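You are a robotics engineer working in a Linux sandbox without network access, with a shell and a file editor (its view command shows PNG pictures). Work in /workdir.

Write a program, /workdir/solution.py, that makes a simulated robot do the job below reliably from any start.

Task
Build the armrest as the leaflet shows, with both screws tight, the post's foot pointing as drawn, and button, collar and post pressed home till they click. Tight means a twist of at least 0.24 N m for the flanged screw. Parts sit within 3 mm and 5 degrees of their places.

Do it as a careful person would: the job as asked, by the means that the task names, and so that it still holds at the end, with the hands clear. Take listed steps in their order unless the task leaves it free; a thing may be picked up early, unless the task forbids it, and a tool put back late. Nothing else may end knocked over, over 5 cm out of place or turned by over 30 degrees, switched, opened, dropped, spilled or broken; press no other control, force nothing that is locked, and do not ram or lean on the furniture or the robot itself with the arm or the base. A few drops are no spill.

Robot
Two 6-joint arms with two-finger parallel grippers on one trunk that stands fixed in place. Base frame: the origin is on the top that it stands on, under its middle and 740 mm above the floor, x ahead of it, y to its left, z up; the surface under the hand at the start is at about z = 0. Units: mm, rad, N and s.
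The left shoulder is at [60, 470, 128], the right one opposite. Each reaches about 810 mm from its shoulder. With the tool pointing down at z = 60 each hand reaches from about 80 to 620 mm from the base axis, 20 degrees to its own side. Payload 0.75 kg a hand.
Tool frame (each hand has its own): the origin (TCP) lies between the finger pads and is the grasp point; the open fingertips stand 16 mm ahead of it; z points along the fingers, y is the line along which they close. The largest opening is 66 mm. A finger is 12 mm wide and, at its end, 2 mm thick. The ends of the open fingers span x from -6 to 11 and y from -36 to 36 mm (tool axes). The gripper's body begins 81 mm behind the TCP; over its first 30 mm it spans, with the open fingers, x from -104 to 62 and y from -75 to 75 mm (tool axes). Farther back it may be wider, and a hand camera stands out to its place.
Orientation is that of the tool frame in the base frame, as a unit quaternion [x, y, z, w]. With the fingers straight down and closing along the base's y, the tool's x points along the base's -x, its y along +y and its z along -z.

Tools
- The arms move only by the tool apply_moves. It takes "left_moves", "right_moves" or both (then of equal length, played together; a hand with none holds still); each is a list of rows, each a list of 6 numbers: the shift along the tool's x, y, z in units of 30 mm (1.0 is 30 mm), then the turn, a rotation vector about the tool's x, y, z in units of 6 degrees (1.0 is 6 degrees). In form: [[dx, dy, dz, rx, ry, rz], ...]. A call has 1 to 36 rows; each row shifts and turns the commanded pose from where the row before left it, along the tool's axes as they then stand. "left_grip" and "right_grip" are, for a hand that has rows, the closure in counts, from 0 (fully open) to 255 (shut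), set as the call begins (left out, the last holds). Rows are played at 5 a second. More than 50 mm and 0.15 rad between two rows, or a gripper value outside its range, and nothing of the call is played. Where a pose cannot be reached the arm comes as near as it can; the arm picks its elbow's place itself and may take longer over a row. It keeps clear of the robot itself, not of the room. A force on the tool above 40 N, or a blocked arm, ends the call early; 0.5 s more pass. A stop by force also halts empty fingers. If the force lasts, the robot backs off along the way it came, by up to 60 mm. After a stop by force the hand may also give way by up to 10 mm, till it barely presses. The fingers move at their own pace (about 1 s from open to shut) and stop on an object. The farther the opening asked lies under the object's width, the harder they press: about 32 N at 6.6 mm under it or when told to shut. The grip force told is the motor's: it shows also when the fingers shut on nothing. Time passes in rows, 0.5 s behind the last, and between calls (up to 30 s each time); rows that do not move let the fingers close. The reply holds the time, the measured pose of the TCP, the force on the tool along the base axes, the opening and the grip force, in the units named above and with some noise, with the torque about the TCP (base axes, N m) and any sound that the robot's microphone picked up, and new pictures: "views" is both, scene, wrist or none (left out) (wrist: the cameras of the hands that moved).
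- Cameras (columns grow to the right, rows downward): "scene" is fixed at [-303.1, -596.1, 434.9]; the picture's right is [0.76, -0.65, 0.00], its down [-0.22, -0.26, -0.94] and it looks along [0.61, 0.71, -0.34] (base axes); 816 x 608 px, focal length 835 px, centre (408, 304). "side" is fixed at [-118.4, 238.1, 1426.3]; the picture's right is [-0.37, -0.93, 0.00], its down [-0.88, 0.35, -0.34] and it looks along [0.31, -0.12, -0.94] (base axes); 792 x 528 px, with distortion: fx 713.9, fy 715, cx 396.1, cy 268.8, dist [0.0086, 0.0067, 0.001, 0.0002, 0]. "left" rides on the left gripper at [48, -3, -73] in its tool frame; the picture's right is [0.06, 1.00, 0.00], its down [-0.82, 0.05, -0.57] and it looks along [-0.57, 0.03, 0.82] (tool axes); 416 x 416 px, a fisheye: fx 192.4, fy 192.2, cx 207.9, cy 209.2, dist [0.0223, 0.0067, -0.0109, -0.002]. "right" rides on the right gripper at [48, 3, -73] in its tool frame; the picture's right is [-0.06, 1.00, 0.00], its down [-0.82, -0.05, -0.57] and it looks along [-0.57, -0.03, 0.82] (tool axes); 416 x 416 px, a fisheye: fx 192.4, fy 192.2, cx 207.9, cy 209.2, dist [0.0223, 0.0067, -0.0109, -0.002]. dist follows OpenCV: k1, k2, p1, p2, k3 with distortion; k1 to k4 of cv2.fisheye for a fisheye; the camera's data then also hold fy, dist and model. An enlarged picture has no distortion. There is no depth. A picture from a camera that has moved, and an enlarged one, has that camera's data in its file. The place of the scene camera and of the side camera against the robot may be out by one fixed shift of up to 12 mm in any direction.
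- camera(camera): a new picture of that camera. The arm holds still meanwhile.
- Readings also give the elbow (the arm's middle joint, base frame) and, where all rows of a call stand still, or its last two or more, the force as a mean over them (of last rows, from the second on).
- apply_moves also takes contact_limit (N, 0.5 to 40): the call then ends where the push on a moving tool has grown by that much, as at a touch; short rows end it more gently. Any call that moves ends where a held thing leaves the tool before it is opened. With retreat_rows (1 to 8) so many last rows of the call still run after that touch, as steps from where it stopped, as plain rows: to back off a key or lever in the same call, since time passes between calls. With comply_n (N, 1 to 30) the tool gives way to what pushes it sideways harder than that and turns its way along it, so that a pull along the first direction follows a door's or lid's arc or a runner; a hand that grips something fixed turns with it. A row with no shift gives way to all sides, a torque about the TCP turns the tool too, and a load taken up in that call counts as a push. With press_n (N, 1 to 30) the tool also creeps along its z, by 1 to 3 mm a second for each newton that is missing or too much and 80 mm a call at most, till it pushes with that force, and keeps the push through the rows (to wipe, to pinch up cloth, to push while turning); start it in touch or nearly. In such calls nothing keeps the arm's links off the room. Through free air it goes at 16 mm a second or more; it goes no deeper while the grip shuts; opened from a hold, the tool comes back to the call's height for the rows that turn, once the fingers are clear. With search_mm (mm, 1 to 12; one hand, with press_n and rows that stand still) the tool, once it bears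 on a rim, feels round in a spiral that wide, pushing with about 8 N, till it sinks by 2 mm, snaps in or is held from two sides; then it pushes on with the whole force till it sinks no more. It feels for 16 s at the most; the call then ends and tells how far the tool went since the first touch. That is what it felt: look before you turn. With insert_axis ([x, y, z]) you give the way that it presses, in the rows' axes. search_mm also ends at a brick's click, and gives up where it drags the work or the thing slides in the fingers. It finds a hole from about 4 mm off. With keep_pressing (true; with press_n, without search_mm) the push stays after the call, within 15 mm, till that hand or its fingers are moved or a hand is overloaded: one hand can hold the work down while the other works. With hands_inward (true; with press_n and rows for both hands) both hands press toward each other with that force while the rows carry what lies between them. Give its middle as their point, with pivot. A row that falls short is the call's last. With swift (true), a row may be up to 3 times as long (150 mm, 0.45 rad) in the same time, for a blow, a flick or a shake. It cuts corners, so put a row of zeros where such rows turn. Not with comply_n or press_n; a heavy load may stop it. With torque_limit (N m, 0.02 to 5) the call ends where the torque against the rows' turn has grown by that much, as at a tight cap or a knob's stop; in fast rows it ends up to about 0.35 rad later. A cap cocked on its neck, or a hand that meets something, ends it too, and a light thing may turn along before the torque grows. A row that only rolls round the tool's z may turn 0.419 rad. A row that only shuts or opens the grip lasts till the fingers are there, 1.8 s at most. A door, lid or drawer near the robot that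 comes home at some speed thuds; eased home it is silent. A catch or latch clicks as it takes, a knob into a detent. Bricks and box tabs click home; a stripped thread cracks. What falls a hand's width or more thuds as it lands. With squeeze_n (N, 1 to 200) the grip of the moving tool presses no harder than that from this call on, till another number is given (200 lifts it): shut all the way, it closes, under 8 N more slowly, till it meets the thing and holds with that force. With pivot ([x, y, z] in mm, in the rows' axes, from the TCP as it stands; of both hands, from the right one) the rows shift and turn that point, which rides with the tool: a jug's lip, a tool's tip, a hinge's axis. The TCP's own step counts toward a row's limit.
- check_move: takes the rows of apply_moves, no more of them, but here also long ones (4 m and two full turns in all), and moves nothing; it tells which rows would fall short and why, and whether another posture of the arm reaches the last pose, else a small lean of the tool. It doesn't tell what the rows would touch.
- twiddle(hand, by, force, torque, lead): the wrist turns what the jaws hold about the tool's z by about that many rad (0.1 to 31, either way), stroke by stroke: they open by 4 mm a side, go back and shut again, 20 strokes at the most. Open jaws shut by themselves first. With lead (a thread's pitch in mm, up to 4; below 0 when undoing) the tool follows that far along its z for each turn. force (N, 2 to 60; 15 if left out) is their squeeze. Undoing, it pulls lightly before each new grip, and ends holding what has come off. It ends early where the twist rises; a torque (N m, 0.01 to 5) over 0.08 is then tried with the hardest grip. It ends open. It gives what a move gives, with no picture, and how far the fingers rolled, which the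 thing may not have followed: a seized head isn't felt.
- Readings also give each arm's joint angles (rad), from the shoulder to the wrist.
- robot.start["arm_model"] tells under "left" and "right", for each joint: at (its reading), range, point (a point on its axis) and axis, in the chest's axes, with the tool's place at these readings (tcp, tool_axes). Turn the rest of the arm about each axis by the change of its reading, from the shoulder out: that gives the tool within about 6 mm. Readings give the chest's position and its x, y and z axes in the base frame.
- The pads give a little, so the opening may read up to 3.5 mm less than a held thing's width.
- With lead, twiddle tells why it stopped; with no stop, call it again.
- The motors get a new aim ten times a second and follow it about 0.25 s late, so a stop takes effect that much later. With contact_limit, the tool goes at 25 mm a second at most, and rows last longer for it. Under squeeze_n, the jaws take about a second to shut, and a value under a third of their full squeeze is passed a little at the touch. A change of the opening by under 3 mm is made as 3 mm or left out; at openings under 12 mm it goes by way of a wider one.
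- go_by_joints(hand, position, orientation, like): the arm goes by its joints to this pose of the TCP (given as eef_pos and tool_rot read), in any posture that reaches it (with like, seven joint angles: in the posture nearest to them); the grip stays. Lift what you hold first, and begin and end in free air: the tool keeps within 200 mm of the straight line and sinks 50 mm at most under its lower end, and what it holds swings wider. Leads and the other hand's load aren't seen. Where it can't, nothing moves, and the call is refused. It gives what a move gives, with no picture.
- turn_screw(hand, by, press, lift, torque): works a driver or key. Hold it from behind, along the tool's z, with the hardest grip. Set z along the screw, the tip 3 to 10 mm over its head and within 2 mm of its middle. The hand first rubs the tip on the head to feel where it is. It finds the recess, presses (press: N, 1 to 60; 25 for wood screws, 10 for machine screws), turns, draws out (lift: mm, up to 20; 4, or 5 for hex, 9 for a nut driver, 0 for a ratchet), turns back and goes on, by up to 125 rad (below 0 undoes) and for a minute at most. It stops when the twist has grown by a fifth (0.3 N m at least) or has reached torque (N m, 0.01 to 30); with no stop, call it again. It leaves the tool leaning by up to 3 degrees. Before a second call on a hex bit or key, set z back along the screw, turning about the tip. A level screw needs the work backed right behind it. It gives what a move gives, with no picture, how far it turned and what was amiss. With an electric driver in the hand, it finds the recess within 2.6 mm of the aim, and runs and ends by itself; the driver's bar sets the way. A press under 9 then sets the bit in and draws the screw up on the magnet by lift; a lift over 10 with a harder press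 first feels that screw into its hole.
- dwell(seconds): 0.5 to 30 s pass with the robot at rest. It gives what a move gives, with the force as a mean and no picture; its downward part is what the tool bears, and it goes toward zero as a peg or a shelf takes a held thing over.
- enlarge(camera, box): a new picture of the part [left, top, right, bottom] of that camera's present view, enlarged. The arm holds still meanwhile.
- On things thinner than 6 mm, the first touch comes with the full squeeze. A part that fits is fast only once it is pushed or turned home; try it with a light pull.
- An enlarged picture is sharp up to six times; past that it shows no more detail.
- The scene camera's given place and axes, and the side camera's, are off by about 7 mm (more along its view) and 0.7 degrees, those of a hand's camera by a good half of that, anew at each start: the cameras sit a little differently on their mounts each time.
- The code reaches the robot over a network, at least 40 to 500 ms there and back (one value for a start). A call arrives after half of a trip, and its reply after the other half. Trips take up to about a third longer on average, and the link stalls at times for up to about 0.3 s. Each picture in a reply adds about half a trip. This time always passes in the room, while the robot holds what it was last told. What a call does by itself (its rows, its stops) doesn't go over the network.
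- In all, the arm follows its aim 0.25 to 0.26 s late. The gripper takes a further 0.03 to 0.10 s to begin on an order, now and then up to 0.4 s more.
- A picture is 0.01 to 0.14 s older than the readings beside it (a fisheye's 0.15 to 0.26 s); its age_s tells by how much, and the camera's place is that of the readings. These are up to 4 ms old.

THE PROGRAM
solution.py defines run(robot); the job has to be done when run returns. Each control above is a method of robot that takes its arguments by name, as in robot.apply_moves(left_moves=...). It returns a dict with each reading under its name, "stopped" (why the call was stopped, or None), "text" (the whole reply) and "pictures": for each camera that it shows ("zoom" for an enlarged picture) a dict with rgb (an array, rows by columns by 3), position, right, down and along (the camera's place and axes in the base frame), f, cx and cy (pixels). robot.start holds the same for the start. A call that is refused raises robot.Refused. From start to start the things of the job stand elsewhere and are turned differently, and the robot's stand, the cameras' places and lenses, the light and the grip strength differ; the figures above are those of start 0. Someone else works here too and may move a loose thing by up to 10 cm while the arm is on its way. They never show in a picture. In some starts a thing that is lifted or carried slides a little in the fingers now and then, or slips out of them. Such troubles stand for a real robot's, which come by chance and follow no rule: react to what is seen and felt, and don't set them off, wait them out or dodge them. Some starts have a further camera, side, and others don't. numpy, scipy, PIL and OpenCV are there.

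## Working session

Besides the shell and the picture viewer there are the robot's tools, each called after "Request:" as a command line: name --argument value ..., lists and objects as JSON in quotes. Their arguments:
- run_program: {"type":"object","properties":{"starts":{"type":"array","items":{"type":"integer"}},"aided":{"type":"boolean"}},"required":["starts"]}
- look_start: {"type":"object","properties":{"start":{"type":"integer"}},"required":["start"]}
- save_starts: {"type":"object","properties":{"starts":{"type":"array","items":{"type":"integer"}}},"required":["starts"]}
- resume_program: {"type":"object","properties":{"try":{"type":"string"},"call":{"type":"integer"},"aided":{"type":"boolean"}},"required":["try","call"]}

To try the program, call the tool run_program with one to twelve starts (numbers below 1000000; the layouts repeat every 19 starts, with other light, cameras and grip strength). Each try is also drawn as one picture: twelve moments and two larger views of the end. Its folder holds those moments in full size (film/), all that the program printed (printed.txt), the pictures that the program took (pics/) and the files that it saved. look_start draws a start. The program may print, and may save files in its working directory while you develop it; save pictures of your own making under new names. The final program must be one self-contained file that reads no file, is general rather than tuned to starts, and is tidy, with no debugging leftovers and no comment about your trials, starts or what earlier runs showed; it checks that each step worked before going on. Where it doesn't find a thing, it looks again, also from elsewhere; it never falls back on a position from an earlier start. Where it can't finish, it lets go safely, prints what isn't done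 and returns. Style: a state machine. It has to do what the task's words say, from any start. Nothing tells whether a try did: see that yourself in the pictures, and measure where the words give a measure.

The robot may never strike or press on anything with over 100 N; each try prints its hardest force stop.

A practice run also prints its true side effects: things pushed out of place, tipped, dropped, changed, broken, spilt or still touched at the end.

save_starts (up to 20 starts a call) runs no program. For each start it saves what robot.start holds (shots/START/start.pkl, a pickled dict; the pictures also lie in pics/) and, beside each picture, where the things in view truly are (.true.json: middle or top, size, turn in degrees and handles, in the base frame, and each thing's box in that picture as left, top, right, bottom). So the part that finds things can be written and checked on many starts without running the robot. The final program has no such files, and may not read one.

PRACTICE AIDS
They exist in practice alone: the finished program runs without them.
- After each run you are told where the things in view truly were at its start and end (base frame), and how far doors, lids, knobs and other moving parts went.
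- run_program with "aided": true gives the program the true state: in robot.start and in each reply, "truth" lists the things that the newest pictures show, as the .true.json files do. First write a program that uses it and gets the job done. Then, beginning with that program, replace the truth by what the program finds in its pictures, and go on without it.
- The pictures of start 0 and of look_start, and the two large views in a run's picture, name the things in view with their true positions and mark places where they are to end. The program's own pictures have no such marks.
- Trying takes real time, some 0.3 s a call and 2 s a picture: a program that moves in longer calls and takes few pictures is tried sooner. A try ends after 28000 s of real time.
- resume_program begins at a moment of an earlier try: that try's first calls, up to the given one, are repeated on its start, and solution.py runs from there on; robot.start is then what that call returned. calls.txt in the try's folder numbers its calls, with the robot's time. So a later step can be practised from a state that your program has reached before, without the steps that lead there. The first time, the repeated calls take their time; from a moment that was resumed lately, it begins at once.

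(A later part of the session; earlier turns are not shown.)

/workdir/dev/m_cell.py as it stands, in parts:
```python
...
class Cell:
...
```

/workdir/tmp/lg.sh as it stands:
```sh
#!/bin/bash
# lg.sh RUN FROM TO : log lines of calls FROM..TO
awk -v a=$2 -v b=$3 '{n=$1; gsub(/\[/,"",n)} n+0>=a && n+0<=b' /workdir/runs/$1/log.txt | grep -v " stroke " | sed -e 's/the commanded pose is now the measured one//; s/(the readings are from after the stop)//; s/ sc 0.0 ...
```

Request:
run_program --starts '[20,23,27,29,30,31,32,33,34,35,36,37]' --aided true

```text
start 20: the program ran to its end; ended at 1727 s after 877 calls; force stops 0; side effects: none; picture: runs/051_start20/film.png
truly, at the start (base frame, mm): backing plate middle [385.0, 240.0, 24.0], turned 0.0 degrees; arm sleeve middle [324.0, 425.0, 50.0], turned 60.0 degrees; button spring middle [245.0, -217.0, 13.0], turned 121.0 degrees; flanged screw middle [234.0, 2.0, 9.0], turned -16.0 degrees; flanged screw middle [237.0, -148.0, 9.0], turned -43.0 degrees; height button middle [298.0, 108.0, 11.0], turned 76.0 degrees; guide collar middle [487.0, -4.0, 13.0], turned 98.0 degrees; arm post middle [519.0, 18.0, 39.0], turned 96.0 degrees; cross screwdriver middle [447.0, -292.0, 15.0], turned -13.0 degrees; arm pad middle [395.0, 35.0, 31.0], turned -90.0 degrees; leaflet middle [676.0, 78.0, 133.0], turned -88.0 degrees
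truly, at the end (base frame, mm): backing plate middle [395.0, 35.0, 40.0], turned -90.0 degrees; arm sleeve middle [395.0, 36.0, 92.0], turned -90.0 degrees; button spring middle [396.0, -17.0, 64.0], turned -90.0 degrees; flanged screw middle [395.0, 121.0, 47.0], turned -18.0 degrees; flanged screw middle [396.0, -49.0, 47.0], turned -121.0 degrees; height button middle [395.0, -17.0, 70.0], turned 128.0 degrees; guide collar middle [395.0, 36.0, 139.0], turned 90.0 degrees; arm post middle [432.0, 36.0, 129.0], turned -90.0 degrees; cross screwdriver middle [448.0, -287.0, 16.0], turned -12.0 degrees; arm pad middle [396.0, 36.0, 31.0], turned -90.0 degrees; insulating tape middle [685.0, 515.0, 10.0], turned -90.0 degrees
The armrest is built.

start 23: the program ran to its end; ended at 469 s after 303 calls; force stops 0; side effects: none; picture: runs/051_start23/film.png
truly, at the start (base frame, mm): backing plate middle [285.0, 190.0, 24.0], turned 0.0 degrees; arm sleeve middle [308.0, 362.0, 50.0], turned -91.0 degrees; button spring middle [378.0, 61.0, 13.0], turned -119.0 degrees; flanged screw middle [186.0, -55.0, 21.0], turned -118.0 degrees; flanged screw middle [182.0, 285.0, 9.0], turned -163.0 degrees; height button middle [127.0, -68.0, 11.0], turned -128.0 degrees; guide collar middle [200.0, -210.0, 9.0], turned -11.0 degrees; arm post middle [383.0, -106.0, 28.0], turned 65.0 degrees; arm pad middle [295.0, -15.0, 31.0], turned -90.0 degrees; leaflet middle [579.0, 25.0, 133.0], turned -90.0 degrees; cross screwdriver middle [229.0, -346.0, 15.0], turned -38.0 degrees; insulating tape middle [585.0, 465.0, 10.0], turned -90.0 degrees
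truly, at the end (base frame, mm): backing plate middle [295.0, 153.0, 14.0], turned 0.0 degrees; arm sleeve middle [308.0, 362.0, 50.0], turned -91.0 degrees; button spring middle [378.0, 61.0, 13.0], turned -119.0 degrees; flanged screw middle [186.0, -55.0, 21.0], turned -118.0 degrees; flanged screw middle [182.0, 285.0, 9.0], turned -163.0 degrees; height button middle [127.0, -68.0, 11.0], turned -128.0 degrees; guide collar middle [200.0, -210.0, 9.0], turned -11.0 degrees; arm post middle [383.0, -106.0, 28.0], turned 65.0 degrees; cross screwdriver middle [229.0, -346.0, 15.0], turned -38.0 degrees; insulating tape middle [585.0, 465.0, 10.0], turned -90.0 degrees; marker pen middle [605.0, -455.0, 9.0], turned -105.0 degrees
laying the plate over the studs: the left hand was stopped: stopped in row 6 (left hand): the held thing left the tool; the commanded pose is now the measured one
laying the plate over the studs: no hand can take the plate as it lies
laying the plate over the studs: no hand can take the plate as it lies
laying the plate over the studs: no hand can take the plate as it lies
laying the plate over the studs: no hand can take the plate as it lies
laying the plate over the studs: no hand can take the plate as it lies
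laying the plate over the studs: no hand can take the plate as it lies
laying the plate over the studs: no hand can take the plate as it lies
laying the plate over the studs: no hand can take the plate as it lies
laying the plate over the studs: no hand can take the plate as it lies
laying the plate over the studs: no hand can take the plate as it lies
laying the plate over the studs: no hand can take the plate as it lies
Not done: laying the plate over the studs; setting the sleeve over the studs; setting the screws in; running the screws down; tightening the screws; putting the screwdriver back; setting the spring in; pressing the button home; pressing the collar home; pressing the post home

start 27: the program did not end by itself; ended at 23662 s after 11203 calls; force stops 1, the hardest at 41 N; side effects: none; picture: runs/051_start27/film.png
truly, at the start (base frame, mm): backing plate middle [385.0, 190.0, 24.0], turned 0.0 degrees; arm sleeve middle [450.0, 358.0, 50.0], turned 84.0 degrees; button spring middle [281.0, 97.0, 13.0], turned -64.0 degrees; flanged screw middle [315.0, -45.0, 9.0], turned 142.0 degrees; flanged screw middle [279.0, 260.0, 9.0], turned -27.0 degrees; height button middle [316.0, 4.0, 11.0], turned -121.0 degrees; guide collar middle [143.0, 41.0, 9.0], turned -53.0 degrees; arm post middle [270.0, -148.0, 22.0], turned 93.0 degrees; cross screwdriver middle [379.0, -345.0, 15.0], turned -36.0 degrees; marker pen middle [705.0, -455.0, 9.0], turned -105.0 degrees; insulating tape middle [685.0, 465.0, 10.0], turned -90.0 degrees; leaflet middle [647.0, 126.0, 133.0], turned -86.0 degrees
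truly, at the end (base frame, mm): backing plate middle [395.0, -16.0, 40.0], turned 91.0 degrees; arm sleeve middle [395.0, -16.0, 92.0], turned -90.0 degrees; button spring middle [281.0, 97.0, 13.0], turned -64.0 degrees; flanged screw middle [398.0, -126.0, 45.0], turned -162.0 degrees; flanged screw middle [422.0, -232.0, 9.0], turned 33.0 degrees; height button middle [210.0, 98.0, 11.0], turned 45.0 degrees; guide collar middle [143.0, 41.0, 9.0], turned -53.0 degrees; arm post middle [152.0, -215.0, 22.0], turned 1.0 degrees; arm pad middle [395.0, -16.0, 31.0], turned -90.0 degrees; cross screwdriver middle [379.0, -345.0, 15.0], turned -36.0 degrees; marker pen middle [705.0, -455.0, 9.0], turned -105.0 degrees; leaflet middle [647.0, 126.0, 133.0], turned -86.0 degrees; insulating tape middle [685.0, 465.0, 10.0], turned -90.0 degrees
laying the parts within reach: no hand can take the post as it lies
laying the plate over the studs: the left hand was stopped: stopped in row 6 (left hand): the held thing left the tool; the commanded pose is now the measured one
laying the plate over the studs: the left hand was stopped: stopped in row 6 (left hand): the held thing left the tool; the commanded pose is now the measured one
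laying the plate over the studs: the plate does not go in
laying the plate over the studs: the plate does not go in
setting the sleeve over the studs: the pad's studs are not to be seen
setting the sleeve over the studs: the pad's studs are not to be seen
setting the sleeve over the studs: the sleeve does not go in
setting the sleeve over the studs: the sleeve does not go in
setting the screws in: the screw does not go in
setting the screws in: the screw does not go in
setting the screws in: the screw is not in its place
setting the screws in: the screw does not go in
setting the screws in: the right hand was stopped: stopped in row 20 (right hand): the held thing left the tool; the commanded pose is now the measured one
setting the screws in: the screw does not go in
freeing the right hand: the right hand was stopped: stopped in row 26 (right hand): the held thing left the tool; the commanded pose is now the measured one
setting the screws in: the right hand was stopped: stopped in row 8 (right hand): the force on the tool passed its limit at 41 N (the readings are from after the stop); the commanded pose is now the measured one
setting the screws in: the screw does not go in
setting the screws in: the screw is not in its place
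setting the screws in: the screw could not be taken
setting the screws in: the screw could not be taken

start 29: the program ran to its end; ended at 1526 s after 891 calls; force stops 0; side effects: none; picture: runs/051_start29/film.png
truly, at the start (base frame, mm): backing plate middle [385.0, 190.0, 24.0], turned 0.0 degrees; arm sleeve middle [449.0, 352.0, 50.0], turned 156.0 degrees; button spring middle [274.0, -137.0, 5.0], turned 180.0 degrees; flanged screw middle [289.0, 65.0, 9.0], turned -40.0 degrees; flanged screw middle [296.0, -73.0, 9.0], turned 71.0 degrees; height button middle [526.0, 70.0, 11.0], turned -34.0 degrees; guide collar middle [510.0, -116.0, 9.0], turned 0.0 degrees; arm post middle [198.0, -41.0, 32.0], turned -172.0 degrees; arm pad middle [395.0, -15.0, 31.0], turned -90.0 degrees; cross screwdriver middle [443.0, -296.0, 15.0], turned -9.0 degrees; leaflet middle [677.0, 17.0, 133.0], turned -89.0 degrees
truly, at the end (base frame, mm): backing plate middle [396.0, -15.0, 40.0], turned 90.0 degrees; arm sleeve middle [396.0, -15.0, 92.0], turned -90.0 degrees; button spring middle [395.0, -67.0, 64.0], turned 120.0 degrees; flanged screw middle [396.0, 71.0, 47.0], turned -166.0 degrees; flanged screw middle [396.0, -99.0, 47.0], turned 161.0 degrees; height button middle [395.0, -68.0, 70.0], turned -179.0 degrees; guide collar middle [396.0, -15.0, 139.0], turned 90.0 degrees; arm post middle [432.0, -15.0, 129.0], turned -90.0 degrees; cross screwdriver middle [444.0, -289.0, 16.0], turned -8.0 degrees; insulating tape middle [685.0, 465.0, 10.0], turned -90.0 degrees
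pressing the collar home: the collar does not go in
The armrest is built.

start 30: the program ran to its end; ended at 1104 s after 732 calls; force stops 0; side effects: none; picture: runs/051_start30/film.png
truly, at the start (base frame, mm): backing plate middle [385.0, 190.0, 24.0], turned 0.0 degrees; arm sleeve middle [461.0, 349.0, 50.0], turned -53.0 degrees; button spring middle [239.0, -140.0, 13.0], turned 174.0 degrees; flanged screw middle [269.0, 108.0, 9.0], turned -114.0 degrees; flanged screw middle [466.0, -77.0, 9.0], turned -71.0 degrees; height button middle [377.0, -181.0, 11.0], turned 74.0 degrees; guide collar middle [194.0, -204.0, 9.0], turned -27.0 degrees; arm post middle [573.0, -335.0, 22.0], turned -178.0 degrees; arm pad middle [395.0, -15.0, 31.0], turned -90.0 degrees; cross screwdriver middle [416.0, -344.0, 15.0], turned 6.0 degrees; leaflet middle [684.0, -8.0, 133.0], turned -84.0 degrees
truly, at the end (base frame, mm): backing plate middle [395.0, -15.0, 40.0], turned -91.0 degrees; arm sleeve middle [395.0, -15.0, 92.0], turned -91.0 degrees; button spring middle [394.0, -68.0, 64.0], turned 178.0 degrees; flanged screw middle [396.0, 70.0, 47.0], turned -16.0 degrees; flanged screw middle [394.0, -100.0, 47.0], turned -39.0 degrees; height button middle [394.0, -68.0, 70.0], turned 74.0 degrees; guide collar middle [395.0, -15.0, 139.0], turned -90.0 degrees; arm post middle [431.0, -16.0, 129.0], turned -90.0 degrees; cross screwdriver middle [411.0, -337.0, 13.0], turned 13.0 degrees; insulating tape middle [685.0, 465.0, 10.0], turned -90.0 degrees
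setting the spring in: the spring has shifted too far in the fingers
The armrest is built.

start 31: the program ran to its end; ended at 1637 s after 1020 calls; force stops 0; side effects: none; picture: runs/051_start31/film.png
truly, at the start (base frame, mm): backing plate middle [385.0, 190.0, 24.0], turned 0.0 degrees; arm sleeve middle [278.0, 370.0, 50.0], turned 4.0 degrees; button spring middle [475.0, 32.0, 5.0], turned 90.0 degrees; flanged screw middle [286.0, 275.0, 9.0], turned -22.0 degrees; flanged screw middle [469.0, -17.0, 9.0], turned 66.0 degrees; height button middle [541.0, -282.0, 11.0], turned 25.0 degrees; guide collar middle [124.0, -84.0, 9.0], turned 155.0 degrees; arm post middle [473.0, -205.0, 22.0], turned 105.0 degrees; arm pad middle [395.0, -15.0, 31.0], turned -90.0 degrees; cross screwdriver middle [316.0, -358.0, 15.0], turned 4.0 degrees; leaflet middle [677.0, 85.0, 133.0], turned -91.0 degrees
truly, at the end (base frame, mm): backing plate middle [394.0, -16.0, 40.0], turned -90.0 degrees; arm sleeve middle [394.0, -16.0, 92.0], turned -90.0 degrees; button spring middle [393.0, -69.0, 64.0], turned -139.0 degrees; flanged screw middle [394.0, 69.0, 47.0], turned 86.0 degrees; flanged screw middle [394.0, -101.0, 47.0], turned 52.0 degrees; height button middle [394.0, -69.0, 70.0], turned 147.0 degrees; guide collar middle [394.0, -16.0, 139.0], turned 91.0 degrees; arm post middle [430.0, -16.0, 129.0], turned -90.0 degrees; cross screwdriver middle [204.0, -372.0, 16.0], turned -178.0 degrees; insulating tape middle [685.0, 465.0, 10.0], turned -90.0 degrees
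laying the parts within reach: no hand can take the spring as it lies
laying the parts within reach: no hand can take the spring as it lies
tightening the screws: the screwdriver's tip is not to be seen
setting the spring in: no hand can take the spring as it lies
setting the spring in: no hand can take the spring as it lies
pressing the collar home: the collar is not down in its place
The armrest is built.

start 32: the program ran to its end; ended at 1117 s after 817 calls; force stops 0; side effects: none; picture: runs/051_start32/film.png
truly, at the start (base frame, mm): backing plate middle [385.0, 190.0, 24.0], turned 0.0 degrees; arm sleeve middle [280.0, 327.0, 50.0], turned -25.0 degrees; button spring middle [196.0, -232.0, 13.0], turned -23.0 degrees; flanged screw middle [198.0, -82.0, 9.0], turned 35.0 degrees; flanged screw middle [526.0, 23.0, 9.0], turned 92.0 degrees; height button middle [376.0, -209.0, 11.0], turned -43.0 degrees; guide collar middle [494.0, -100.0, 9.0], turned 158.0 degrees; arm post middle [501.0, -211.0, 31.0], turned -62.0 degrees; cross screwdriver middle [284.0, -300.0, 15.0], turned 7.0 degrees; arm pad middle [395.0, -15.0, 31.0], turned -90.0 degrees; leaflet middle [679.0, 25.0, 133.0], turned -90.0 degrees
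truly, at the end (base frame, mm): backing plate middle [394.0, -17.0, 40.0], turned -90.0 degrees; arm sleeve middle [394.0, -17.0, 92.0], turned -90.0 degrees; button spring middle [394.0, -70.0, 64.0], turned -107.0 degrees; flanged screw middle [395.0, -101.0, 47.0], turned -105.0 degrees; flanged screw middle [395.0, 69.0, 47.0], turned 165.0 degrees; height button middle [394.0, -70.0, 70.0], turned -28.0 degrees; guide collar middle [394.0, -17.0, 139.0], turned -90.0 degrees; arm post middle [431.0, -17.0, 129.0], turned -91.0 degrees; cross screwdriver middle [285.0, -298.0, 15.0], turned 6.0 degrees; insulating tape middle [685.0, 465.0, 10.0], turned -90.0 degrees
setting the sleeve over the studs: the sleeve does not sit in the fingers as it should
The armrest is built.

start 33: the program ran to its end; ended at 1928 s after 1115 calls; force stops 0; side effects: none; picture: runs/051_start33/film.png
truly, at the start (base frame, mm): backing plate middle [335.0, 240.0, 24.0], turned 0.0 degrees; arm sleeve middle [260.0, 414.0, 50.0], turned -91.0 degrees; button spring middle [180.0, 134.0, 13.0], turned 175.0 degrees; flanged screw middle [453.0, -28.0, 9.0], turned 58.0 degrees; flanged screw middle [482.0, -91.0, 9.0], turned -131.0 degrees; height button middle [144.0, 20.0, 11.0], turned 59.0 degrees; guide collar middle [469.0, 63.0, 9.0], turned 142.0 degrees; arm post middle [345.0, -182.0, 22.0], turned -10.0 degrees; arm pad middle [345.0, 35.0, 31.0], turned -90.0 degrees; leaflet middle [629.0, 75.0, 133.0], turned -90.0 degrees; cross screwdriver middle [430.0, -302.0, 15.0], turned 7.0 degrees
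truly, at the end (base frame, mm): backing plate middle [345.0, 35.0, 40.0], turned -91.0 degrees; arm sleeve middle [344.0, 34.0, 92.0], turned -91.0 degrees; button spring middle [344.0, -18.0, 64.0], turned 170.0 degrees; flanged screw middle [346.0, 120.0, 47.0], turned -150.0 degrees; flanged screw middle [344.0, -50.0, 47.0], turned -13.0 degrees; height button middle [344.0, -19.0, 70.0], turned -59.0 degrees; guide collar middle [344.0, 34.0, 139.0], turned 90.0 degrees; arm post middle [381.0, 34.0, 129.0], turned -91.0 degrees; cross screwdriver middle [432.0, -301.0, 15.0], turned 9.0 degrees; insulating tape middle [635.0, 515.0, 10.0], turned -90.0 degrees; arm pad middle [345.0, 35.0, 31.0], turned -91.0 degrees; marker pen middle [655.0, -405.0, 9.0], turned -105.0 degrees; leaflet middle [629.0, 75.0, 133.0], turned -90.0 degrees
tightening the screws: the screwdriver has swung in the fingers
tightening the screws: the screwdriver has swung in the fingers
tightening the screws: the screwdriver has swung in the fingers
tightening the screws: the screwdriver has swung in the fingers
The armrest is built.

start 34: the program ran to its end; ended at 1477 s after 933 calls; force stops 0; side effects: none; picture: runs/051_start34/film.png
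truly, at the start (base frame, mm): backing plate middle [385.0, 240.0, 24.0], turned 0.0 degrees; arm sleeve middle [335.0, 400.0, 50.0], turned -145.0 degrees; button spring middle [316.0, 97.0, 5.0], turned -92.0 degrees; flanged screw middle [171.0, -90.0, 9.0], turned -101.0 degrees; flanged screw middle [412.0, -201.0, 9.0], turned 87.0 degrees; height button middle [352.0, -135.0, 11.0], turned -161.0 degrees; guide collar middle [153.0, 61.0, 9.0], turned -69.0 degrees; arm post middle [185.0, -189.0, 22.0], turned 99.0 degrees; arm pad middle [395.0, 35.0, 31.0], turned -90.0 degrees; cross screwdriver middle [379.0, -281.0, 15.0], turned 11.0 degrees; leaflet middle [639.0, -30.0, 133.0], turned -93.0 degrees
truly, at the end (base frame, mm): backing plate middle [395.0, 35.0, 40.0], turned -90.0 degrees; arm sleeve middle [395.0, 36.0, 92.0], turned -90.0 degrees; button spring middle [395.0, -17.0, 64.0], turned 103.0 degrees; flanged screw middle [396.0, 121.0, 47.0], turned 61.0 degrees; flanged screw middle [395.0, -49.0, 47.0], turned 164.0 degrees; height button middle [395.0, -17.0, 70.0], turned -175.0 degrees; guide collar middle [395.0, 36.0, 139.0], turned -90.0 degrees; arm post middle [431.0, 37.0, 129.0], turned -89.0 degrees; cross screwdriver middle [376.0, -284.0, 13.0], turned 10.0 degrees; arm pad middle [395.0, 36.0, 31.0], turned -90.0 degrees; insulating tape middle [685.0, 515.0, 10.0], turned -90.0 degrees
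tightening the screws: the screwdriver has swung in the fingers
pressing the collar home: the collar does not go in
The armrest is built.

start 35: the program ran to its end; ended at 1289 s after 906 calls; force stops 0; side effects: none; picture: runs/051_start35/film.png
truly, at the start (base frame, mm): backing plate middle [335.0, 240.0, 24.0], turned 0.0 degrees; arm sleeve middle [345.0, 418.0, 50.0], turned -88.0 degrees; button spring middle [277.0, -190.0, 13.0], turned 46.0 degrees; flanged screw middle [159.0, -22.0, 9.0], turned 92.0 degrees; flanged screw middle [506.0, -44.0, 9.0], turned -107.0 degrees; height button middle [498.0, -88.0, 11.0], turned -179.0 degrees; guide collar middle [443.0, -101.0, 9.0], turned 82.0 degrees; arm post middle [433.0, 23.0, 29.0], turned 15.0 degrees; arm pad middle [345.0, 35.0, 31.0], turned -90.0 degrees; cross screwdriver middle [448.0, -235.0, 15.0], turned 27.0 degrees; leaflet middle [629.0, 75.0, 133.0], turned -90.0 degrees
truly, at the end (base frame, mm): backing plate middle [345.0, 35.0, 40.0], turned -90.0 degrees; arm sleeve middle [346.0, 35.0, 92.0], turned -90.0 degrees; button spring middle [345.0, -17.0, 64.0], turned -166.0 degrees; flanged screw middle [345.0, 120.0, 47.0], turned 52.0 degrees; flanged screw middle [345.0, -50.0, 47.0], turned 17.0 degrees; height button middle [345.0, -18.0, 70.0], turned -74.0 degrees; guide collar middle [346.0, 35.0, 139.0], turned 90.0 degrees; arm post middle [382.0, 35.0, 129.0], turned -90.0 degrees; cross screwdriver middle [437.0, -233.0, 13.0], turned 31.0 degrees; insulating tape middle [635.0, 515.0, 10.0], turned -90.0 degrees; arm pad middle [345.0, 35.0, 31.0], turned -90.0 degrees; marker pen middle [655.0, -405.0, 9.0], turned -105.0 degrees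; leaflet middle [629.0, 75.0, 133.0], turned -90.0 degrees
pressing the collar home: the collar does not go in
The armrest is built.

start 36: the program ran to its end; ended at 1564 s after 971 calls; force stops 0; side effects: none; picture: runs/051_start36/film.png
truly, at the start (base frame, mm): backing plate middle [335.0, 240.0, 24.0], turned 0.0 degrees; arm sleeve middle [360.0, 360.0, 50.0], turned 161.0 degrees; button spring middle [226.0, -84.0, 13.0], turned -170.0 degrees; flanged screw middle [268.0, 136.0, 9.0], turned -17.0 degrees; flanged screw middle [152.0, 136.0, 9.0], turned -168.0 degrees; height button middle [513.0, -217.0, 11.0], turned -42.0 degrees; guide collar middle [153.0, -214.0, 9.0], turned 99.0 degrees; arm post middle [480.0, -63.0, 29.0], turned 12.0 degrees; arm pad middle [345.0, 35.0, 31.0], turned -90.0 degrees; cross screwdriver middle [456.0, -301.0, 15.0], turned 12.0 degrees; leaflet middle [619.0, 101.0, 133.0], turned -87.0 degrees
truly, at the end (base frame, mm): backing plate middle [344.0, 35.0, 40.0], turned -91.0 degrees; arm sleeve middle [345.0, 34.0, 92.0], turned -90.0 degrees; button spring middle [344.0, -20.0, 64.0], turned 28.0 degrees; flanged screw middle [344.0, -51.0, 47.0], turned -150.0 degrees; flanged screw middle [346.0, 119.0, 47.0], turned -76.0 degrees; height button middle [344.0, -19.0, 70.0], turned 17.0 degrees; guide collar middle [345.0, 34.0, 139.0], turned 90.0 degrees; arm post middle [480.0, -63.0, 29.0], turned 12.0 degrees; cross screwdriver middle [447.0, -302.0, 16.0], turned 14.0 degrees; insulating tape middle [635.0, 515.0, 10.0], turned -90.0 degrees; arm pad middle [345.0, 34.0, 31.0], turned -91.0 degrees; marker pen middle [655.0, -405.0, 9.0], turned -105.0 degrees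; leaflet middle [619.0, 101.0, 133.0], turned -87.0 degrees
laying the parts within reach: no hand can take the post as it lies
tightening the screws: the screwdriver has swung in the fingers
tightening the screws: the screwdriver has swung in the fingers
tightening the screws: the screwdriver has swung in the fingers
pressing the post home: no hand can take the post as it lies
pressing the post home: no hand can take the post as it lies
pressing the post home: no hand can take the post as it lies
pressing the post home: no hand can take the post as it lies
pressing the post home: no hand can take the post as it lies
pressing the post home: no hand can take the post as it lies
pressing the post home: no hand can take the post as it lies
pressing the post home: no hand can take the post as it lies
pressing the post home: no hand can take the post as it lies
pressing the post home: no hand can take the post as it lies
pressing the post home: no hand can take the post as it lies
pressing the post home: no hand can take the post as it lies
Not done: pressing the post home

start 37: the program ran to its end; ended at 1233 s after 855 calls; force stops 0; side effects: none; picture: runs/051_start37/film.png
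truly, at the start (base frame, mm): backing plate middle [385.0, 190.0, 24.0], turned 0.0 degrees; arm sleeve middle [267.0, 312.0, 50.0], turned 139.0 degrees; button spring middle [426.0, -206.0, 13.0], turned 52.0 degrees; flanged screw middle [316.0, -246.0, 9.0], turned -73.0 degrees; flanged screw middle [484.0, 107.0, 9.0], turned 68.0 degrees; height button middle [248.0, -135.0, 11.0], turned 157.0 degrees; guide collar middle [121.0, -143.0, 9.0], turned -117.0 degrees; arm post middle [510.0, -82.0, 28.0], turned 6.0 degrees; arm pad middle [395.0, -15.0, 31.0], turned -90.0 degrees; cross screwdriver middle [445.0, -321.0, 15.0], turned 23.0 degrees; leaflet middle [679.0, 25.0, 133.0], turned -90.0 degrees
truly, at the end (base frame, mm): backing plate middle [394.0, -15.0, 40.0], turned -90.0 degrees; arm sleeve middle [396.0, -15.0, 92.0], turned -90.0 degrees; button spring middle [395.0, -68.0, 64.0], turned 137.0 degrees; flanged screw middle [395.0, -100.0, 47.0], turned 39.0 degrees; flanged screw middle [395.0, 70.0, 47.0], turned 178.0 degrees; height button middle [396.0, -68.0, 70.0], turned 170.0 degrees; guide collar middle [396.0, -15.0, 139.0], turned 90.0 degrees; arm post middle [510.0, -82.0, 28.0], turned 6.0 degrees; cross screwdriver middle [438.0, -317.0, 11.0], turned 25.0 degrees; insulating tape middle [685.0, 465.0, 10.0], turned -90.0 degrees
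laying the parts within reach: no hand can take the post as it lies
tightening the screws: the screwdriver has swung in the fingers
pressing the post home: no hand can take the post as it lies
pressing the post home: no hand can take the post as it lies
pressing the post home: no hand can take the post as it lies
pressing the post home: no hand can take the post as it lies
pressing the post home: no hand can take the post as it lies
pressing the post home: no hand can take the post as it lies
pressing the post home: no hand can take the post as it lies
pressing the post home: no hand can take the post as it lies
pressing the post home: no hand can take the post as it lies
pressing the post home: no hand can take the post as it lies
pressing the post home: no hand can take the post as it lies
pressing the post home: no hand can take the post as it lies
Not done: pressing the post home
```

```bash
cd /workdir; grep "checkpoint" runs/051_start27/log.txt; tail -3 runs/051_start27/log.txt | cut -c1-200; for s in 20 23 29 30 31 32 33 34 35 36 37; do echo $s $(grep checkpoint runs/051_start$s/log.txt | tail -1); done
```

```text
checkpoint 167 ARRANGE real 546 cpu 132
checkpoint 169 PLATE real 566 cpu 145
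checkpoint 494 SLEEVE real 1106 cpu 174
checkpoint 832 INSERT real 1539 cpu 201
11193 23636s examine r [554.3 -89.6 10.0] 2.48  #1904
11198 23649s examine l [660.4 427.8 10.0] 2.00 spr1:0.46  #1905
11203 23660s examine r [626.3 -145.4 10.0] 1.96  #1906
20 checkpoint 877 DONE real 1760 cpu 115
23 checkpoint 80 PLATE real 268 cpu 46
29 checkpoint 891 DONE real 1655 cpu 115
30 checkpoint 732 DONE real 1305 cpu 94
31 checkpoint 1020 DONE real 1724 cpu 148
32 checkpoint 817 DONE real 1318 cpu 94
33 checkpoint 1115 DONE real 1987 cpu 111
34 checkpoint 933 DONE real 1615 cpu 108
35 checkpoint 906 DONE real 1510 cpu 115
36 checkpoint 858 POST real 1547 cpu 106
37 checkpoint 742 POST real 1258 cpu 87
```

```bash
cd /workdir
grep "TROUBLE" runs/051_start27/log.txt | cut -c1-210 | sed -e 's/the commanded pose is now the measured one//; s/m_hand.//' | head -30;  tmp/lg.sh 051_start27 60 500 150 | grep -v "at grasp\|closed\|examine" | head -70
```

```text
167 TROUBLE ARRANGE Trouble: no hand can take the post as it lies ['run', 'do_arrange', 'keep_in_reach', 'rearrange']
186 TROUBLE PLATE Stopped: the left hand was stopped: stopped in row 6 (left hand): the held thing left the tool;  ['run', 'do_plate', 'mount', 'set_in', 'fetch'
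215 TROUBLE PLATE Stopped: the left hand was stopped: stopped in row 6 (left hand): the held thing left the tool;  ['run', 'do_plate', 'mount', 'set_in', 'fetch'
326 TROUBLE PLATE Trouble: the plate does not go in ['run', 'do_plate', 'mount', 'set_in', 'enter']
437 TROUBLE PLATE Trouble: the plate does not go in ['run', 'do_plate', 'mount', 'set_in', 'enter']
501 TROUBLE SLEEVE Trouble: the pad's studs are not to be seen ['run', 'do_sleeve', 'find_studs']
509 TROUBLE SLEEVE Trouble: the pad's studs are not to be seen ['run', 'do_sleeve', 'find_studs']
616 TROUBLE SLEEVE Trouble: the sleeve does not go in ['run', 'do_sleeve', 'mount', 'set_in', 'enter']
763 TROUBLE SLEEVE Trouble: the sleeve does not go in ['run', 'do_sleeve', 'mount', 'set_in', 'enter']
919 TROUBLE INSERT Trouble: the screw does not go in ['run', 'do_insert', 'mount', 'set_in', 'enter']
1308 TROUBLE INSERT Trouble: the screw does not go in ['run', 'do_insert', 'mount', 'set_in', 'enter']
1625 TROUBLE INSERT Trouble: the screw is not in its place ['run', 'do_insert', 'mount', 'set_in', 'confirm']
2453 TROUBLE INSERT Trouble: the screw does not go in ['run', 'do_insert', 'mount', 'set_in', 'enter']
2533 TROUBLE INSERT Stopped: the right hand was stopped: stopped in row 20 (right hand): the held thing left the tool;  ['run', 'do_insert', 'mount', 'set_in', '
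2645 TROUBLE INSERT Trouble: the screw does not go in ['run', 'do_insert', 'mount', 'set_in', 'enter']
2711 TROUBLE INSERT Stopped: the right hand was stopped: stopped in row 8 (right hand): the force on the tool passed its limit at 41 N (the readings are from after the stop); the commanded pose is now th
2874 TROUBLE INSERT Trouble: the screw does not go in ['run', 'do_insert', 'mount', 'set_in', 'enter']
2931 TROUBLE INSERT Trouble: the screw is not in its place ['run', 'do_insert', 'mount', 'set_in', 'confirm']
5638 TROUBLE INSERT Trouble: the screw could not be taken ['run', 'do_insert', 'mount', 'set_in', 'fetch']
8440 TROUBLE INSERT Trouble: the screw could not be taken ['run', 'do_insert', 'mount', 'set_in', 'fetch']
128 266s large  post sh 0.59 n 539 sc 1.23 moved  p [-10.9 425.0 41.8] tilt 92  #23
167 388s state  ARRANGE
167 TROUBLE ARRANGE Trouble: no hand can take the post as it lies ['run', 'do_arrange', 'keep_in_reach', 'rearrange']
169 402s state  PLATE
175 414s refit r pad sh 0.87 n 102 moved [-0.16 -0.47 0.02 0.02 -0.00 0.03] p [384.4 -12.4 44.0] tilt 0  #33
175 414s pick l plate 48 9.94 3.17 62
180 425s inspect l plate sh 0.98 n 611 sc 1.87 moved [1.3 -3.7 -0.1 2.2 -1.2 0.1] p [376.8 175.1 30.3] tilt 2  #34
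  [186 apply_moves] stopped in row 6 (left hand): the held thing left the tool;  None
186 TROUBLE PLATE Stopped: the left hand was stopped: stopped in row 6 (left hand): the held thing left the tool;  ['run', 'do_plate', 'mount', 'set_i
197 450s refit r pad sh 0.87 n 102 moved [0.01 -0.21 0.03 0.02 -0.00 -0.00] p [384.4 -12.6 44.1] tilt 0  #35
206 466s large  plate sh 1.00 n 762 sc 1.83 moved  p [375.7 180.9 28.4] tilt 1  #36
206 466s large  post sh 0.94 n 348 sc 1.57 moved  p [36.9 -332.8 69.1] tilt 99  #37
206 466s pick l plate 48 10.00 3.56 62
210 477s inspect l plate sh 0.96 n 599 sc 1.89 moved [0.6 -5.7 4.2 1.1 -0.7 -0.2] p [376.4 175.2 28.2] tilt 1  #38
  [215 apply_moves] stopped in row 6 (left hand): the held thing left the tool;  None
215 TROUBLE PLATE Stopped: the left hand was stopped: stopped in row 6 (left hand): the held thing left the tool;  ['run', 'do_plate', 'mount', 'set_i
226 501s refit r pad sh 0.86 n 99 moved [-0.02 -0.02 0.02 0.01 -0.00 0.00] p [384.4 -12.6 44.1] tilt 0  #39
235 517s large  plate sh 0.76 n 586 sc 1.59 moved  p [375.2 181.7 27.9] tilt 1  #40
235 517s pick l plate 48 20.00 4.56 62
239 525s inspect l plate sh 0.96 n 604 sc 1.87 moved [3.0 -4.2 4.6 0.9 -0.8 0.5] p [378.1 177.5 28.6] tilt 1  #41
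244 536s leave l 19.95 1.94 56
250 541s refit l pad sh 0.59 n 14 moved [-0.4 -5.2 -0.0 0.0 -0.0 0.1] p [384.0 -17.8 44.1] tilt 0  #42
250 541s hold l plate sh 0.95 n 344 moved [0.04 0.54 -0.05 0.05 -0.48 0.01] p [384.7 -7.9 78.1] tilt 1  #43
254 548s refit l pad sh 0.38 n 52 moved [-0.22 -0.32 0.00 0.00 0.00 0.04] p [384.2 -12.9 44.1] tilt 0  #44
254 548s hold l plate sh 0.97 n 355 moved [0.04 0.04 0.23 0.13 -0.09 -0.01] p [383.9 -12.2 56.9] tilt 0  #45
257 554s lowered l 6.64 [0.5 2.2 10.9] [-0.60 0.10 -0.86]
258 557s rubbed l 5.46 [-4.6 6.0 11.7] [0.0 -0.9 -2.0]
258 557s felt l 1.64 [-4.6 6.0 11.7]
262 559s refit l pad sh 0.25 n 19 moved [1.24 -1.27 0.00 0.00 0.00 -0.21] p [385.6 -13.9 44.1] tilt 0  #46
262 559s hold l plate sh 0.92 n 330 moved [0.04 -1.31 -0.73 0.93 -0.00 0.03] p [384.5 -12.1 61.2] tilt 1  #47
267 568s lowered l 6.48 [-2.0 3.6 7.8] [0.10 -0.06 -1.02]
268 571s rubbed l 6.41 [-3.2 6.1 9.4] [1.41 -0.99 -1.09]
272 573s refit l pad sh 0.23 n 21 moved [0.8 -2.3 0.0 0.0 0.0 -0.1] p [385.2 -14.9 44.1] tilt 0  #48
272 573s hold l plate sh 0.93 n 331 moved [0.00 -0.03 -0.03 0.31 -0.03 0.06] p [385.9 -14.1 58.7] tilt 0  #49
276 580s lowered l 6.27 [-3.3 5.4 9.2] [0.57 -0.87 -1.23]
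277 583s rubbed l 6.74 [-3.0 6.5 13.2] [0.97 -1.86 -0.76]
282 587s refit l pad sh 0.25 n 24 moved [1.7 -2.2 0.0 0.0 0.0 -0.3] p [386.1 -14.8 44.1] tilt 0  #50
282 587s hold l plate sh 0.92 n 330 moved [0.02 0.11 0.24 0.58 0.22 0.02] p [386.3 -13.9 59.4] tilt 1  #51
284 591s lowered l 6.06 [-6.7 8.9 11.0] [-0.26 1.59 -1.44]
288 594s refit l pad sh 0.30 n 26 moved [-0.04 -1.49 -0.00 0.00 0.00 0.01] p [384.3 -14.1 44.1] tilt 0  #52
288 594s hold l plate sh 0.93 n 331 moved [-0.03 0.01 0.06 -0.39 -0.06 0.01] p [384.4 -11.6 58.2] tilt 0  #53
292 601s lowered l 6.09 [-1.0 1.2 12.3] [-2.9 1.9 -1.4]
296 603s refit l pad sh 0.32 n 21 moved [-3.5 -1.5 0.0 0.0 -0.0 0.6] p [380.9 -14.1 44.1] tilt 0  #54
296 603s hold l plate sh 0.97 n 353 moved [0.00 0.04 0.10 0.20 -0.09 0.04] p [381.5 -10.6 57.5] tilt 0  #55
306 618s lowered l 6.58 [-4.4 8.5 7.1] [0.12 -1.42 -0.92]
307 621s rubbed l 6.24 [-0.5 1.3 9.7] [0.55 -1.96 -1.26]
311 623s refit l pad sh 0.32 n 28 moved [0.0 -3.3 -0.0 0.0 0.0 -0.0] p [384.4 -15.9 44.1] tilt 0  #56
311 623s hold l plate sh 0.92 n 330 moved [-0.00 -0.03 -0.02 0.30 0.04 0.03] p [384.8 -15.3 58.6] tilt 0  #57
320 636s lowered l 6.47 [-3.9 5.9 6.3] [1.31 0.18 -1.03]
321 639s rubbed l 6.21 [-3.4 5.7 7.6] [2.2 -0.9 -1.3]
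326 643s refit l pad sh 0.23 n 19 moved [2.3 -1.5 0.0 0.0 0.0 -0.4] p [386.7 -14.1 44.1] tilt 0  #58
326 643s hold l plate sh 0.92 n 325 moved [0.00 0.05 0.16 1.04 0.14 0.05] p [386.9 -13.1 56.8] tilt 1  #59
326 TROUBLE PLATE Trouble: the plate does not go in ['run', 'do_plate', 'mount', 'set_in', 'enter']
332 654s hold l plate sh 0.98 n 408 moved [0.45 -0.05 -0.58 -0.35 0.08 0.09] p [371.5 181.0 54.3] tilt 3  #60
334 659s put l plate [0.52 -0.65 -0.11] [-0.10 -0.20 1.10]
344 672s refit r pad sh 0.89 n 102 moved [0.53 -1.21 0.02 0.01 -0.00 -0.09] p [384.9 -13.8 44.1] tilt 0  #61
353 688s large  plate sh 0.77 n 583 sc 1.59 moved  p [377.5 181.8 27.8] tilt 2  #62
353 688s pick l plate 48 20.00 4.56 62
357 696s inspect l plate sh 0.97 n 610 sc 1.88 moved [-2.2 -3.0 5.7 2.1 0.2 0.2] p [375.3 178.9 29.7] tilt 2  #63
363 709s leave l 19.94 1.95 56
369 715s refit l pad sh 0.00 n 0 moved [0.00 0.00 0.00 0.00 0.00 0.00] p [384.9 -13.8 44.1] tilt 0  #64
369 715s hold l plate sh 0.97 n 354 moved [0.03 0.19 0.51 0.07 -0.45 -0.00] p [385.2 -10.5 77.2] tilt 1  #65
373 721s refit l pad sh 0.31 n 20 moved [-1.5 3.4 0.0 0.0 -0.0 0.3] p [383.4 -10.4 44.1] tilt 0  #66
373 721s hold l plate sh 0.94 n 219 moved [0.01 0.05 0.18 -0.00 0.11 0.02] p [385.9 -15.2 58.3] tilt 1  #67
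378 730s lowered l 8.40 [-4.0 5.9 6.4] [0.81 -0.17 0.90]
379 733s rubbed l 7.82 [-4.7 5.5 8.6] [1.69 -0.93 0.32]
379 733s felt l -0.72 [-4.7 5.5 8.6]
383 735s refit l pad sh 0.35 n 24 moved [-0.83 1.87 -0.00 0.00 -0.00 0.24] p [384.1 -12.0 44.1] tilt 0  #68
383 735s hold l plate sh 0.96 n 290 moved [-0.0 -0.1 0.7 2.7 -0.0 -0.0] p [388.0 -14.3 58.4] tilt 2  #69
388 744s lowered l 7.86 [-3.6 5.9 6.8] [-0.11 0.14 0.36]
```

```bash
cd /workdir; ls; wc -l dev/*.py; cat tmp/ed.py; cat dev/m_cell.py
```

```text
build.py
dev
pics
runs
shots
solution.py
start0
tmp
tools_montage.py
    98 dev/aid.py
    40 dev/ba2.py
    45 dev/basic.py
    29 dev/fake.py
    26 dev/fl.py
    77 dev/m_cell.py
   193 dev/m_find.py
   104 dev/m_geom.py
   410 dev/m_hand.py
   168 dev/m_job.py
    90 dev/m_kin.py
    77 dev/m_move.py
   157 dev/m_parts.py
   209 dev/m_plan.py
   165 dev/m_screw.py
   226 dev/m_shapes.py
   274 dev/m_skill.py
   136 dev/m_stock.py
   406 dev/m_vision.py
   233 dev/m_work.py
    31 dev/mover.py
    73 dev/param.py
    29 dev/sv.py
    23 dev/trace.py
    36 dev/util.py
  3355 total
def sub(path, old, new, count=1):
    path='/workdir/dev/'+path
    s=open(path).read()
    assert old in s, (path, old)
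    open(path,'w').write(s.replace(old,new,count))
def cut(path,a,b,new):
    p='/workdir/dev/'+path; s=open(p).read(); i=s.index(a); j=s.index(b,i) if b else len(s)
    open(p,'w').write(s[:i]+new+s[j:])
from m_plan import *


# ---------------------------------------------------------------------------
# The bench: the jig, the things on it and both hands
# ---------------------------------------------------------------------------
class Cell:
    def __init__(self, robot):
        self.robot = robot
        self.lens = {side: View(robot.start["pictures"][side]) for side in ("left", "right")}
        self.hands = [Hand(self, side) for side in ("left", "right")]
        self.jig_shape, self.jig_spots, self.wall_shape = jig_shape(), jig_spots_shape(), wall_shape()
        self.jig = None
        self.pad, self.leaflet = Thing(PAD, fixed=True), Thing(LEAFLET, fixed=True)
        self.plate, self.driver, self.sleeve, self.post = Thing(PLATE), Thing(DRIVER), Thing(SLEEVE), Thing(POST)
        self.screws = [Thing(SCREW), Thing(SCREW)]
        self.spring, self.button, self.collar = Thing(SPRING), Thing(BUTTON), Thing(COLLAR)
        self.things = [Thing(STAND, np.eye(4), fixed=True), self.pad, self.leaflet, self.plate, self.driver, self.sleeve,
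                       self.post, *self.screws, self.spring, self.button, self.collar]
        self.heard = []
        self.attempt = None     # the stance of the latest try at taking something
        self.home = None        # where the screwdriver lay when it was first taken

    def call(self, control, **arguments):
        try:
            reply = getattr(self.robot, control)(**arguments)
        except self.robot.Refused as refusal:
            raise Trouble(f"{control} was refused: {refusal}") from refusal
        if "left_eef_pos" in reply:
            for hand in self.hands:
                hand.read(reply)
        if "heard" in reply:
            self.heard.append(str(reply["heard"]))
        return reply

    def other(self, hand):
        return self.hands[1 - self.hands.index(hand)]

    def where(self, thing):
        for hand in self.hands:
            if hand.held is thing:
                return hand.T @ hand.hold
        return thing.T

    def screens(self, skip=None):
        """What may hide an edge."""
        found = [(t.kind.shape, self.where(t), 1.0) for t in self.things if t is not skip and t.T is not None]
        return found if skip is self.jig_shape else found + [(self.jig_shape, self.jig, -0.6)]

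    def sight_jig(self, hand):
        """Corrects the hand's calibration by the jig as its present pictures show it."""
        T, others = hand.T, self.screens(self.jig_shape)
        lever = carried(self.jig[:3, 3] - T[:3, 3])
        doubt = lever @ hand.calibration.doubt(hand.q) @ lever.T
        prior = np.linalg.inv(4 * doubt)
        sure = math.degrees(math.sqrt(np.trace(doubt[3:, 3:]))) < 0.9
        views = sorted(hand.views, key=lambda v: v.f)
        start = self.jig
        if not sure:
            start = search_shape(views[0], self.jig_shape, start, 36, others, turns=range(-8, 9, 2))[1]
            fits = []
            for tip in ((0, 0), (2.5, 0), (-2.5, 0), (0, 2.5), (0, -2.5)):
                tipped = nudged(start, np.r_[0, 0, 0, np.radians(tip), 0])
                fits.append(fit_shape(views[:1], self.jig_shape, tipped, prior, others, (5, 4, 3, 2), self.jig))
            start = max(fits, key=lambda f: f.share - 0.3 * f.rms).T
        else:
            start = fit_shape(views[:1], self.jig_shape, start, prior, others, (3, 2), self.jig).T
        fit = fit_shape(views, self.jig_shape, start, prior, others, (4, 2.5, 2), self.jig)
        if fit.share < 0.55 or fit.count < 80:
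            return fit
        information = np.linalg.inv(fit.cov) - prior + spread(100, 30)
        error = np.linalg.solve(information, np.linalg.inv(fit.cov) @ gap(fit.T, self.jig))
        error = np.where(np.abs(error) < 2 * np.abs(gap(fit.T, self.jig)) + 1e-3, error, gap(fit.T, self.jig))
        back = np.linalg.inv(lever)
        hand.calibration.learn(hand.q, self.jig @ inv(nudged(self.jig, error)) @ T, 2 * back @ np.linalg.inv(information) @ back.T)
        hand.refresh()
        return fit
```

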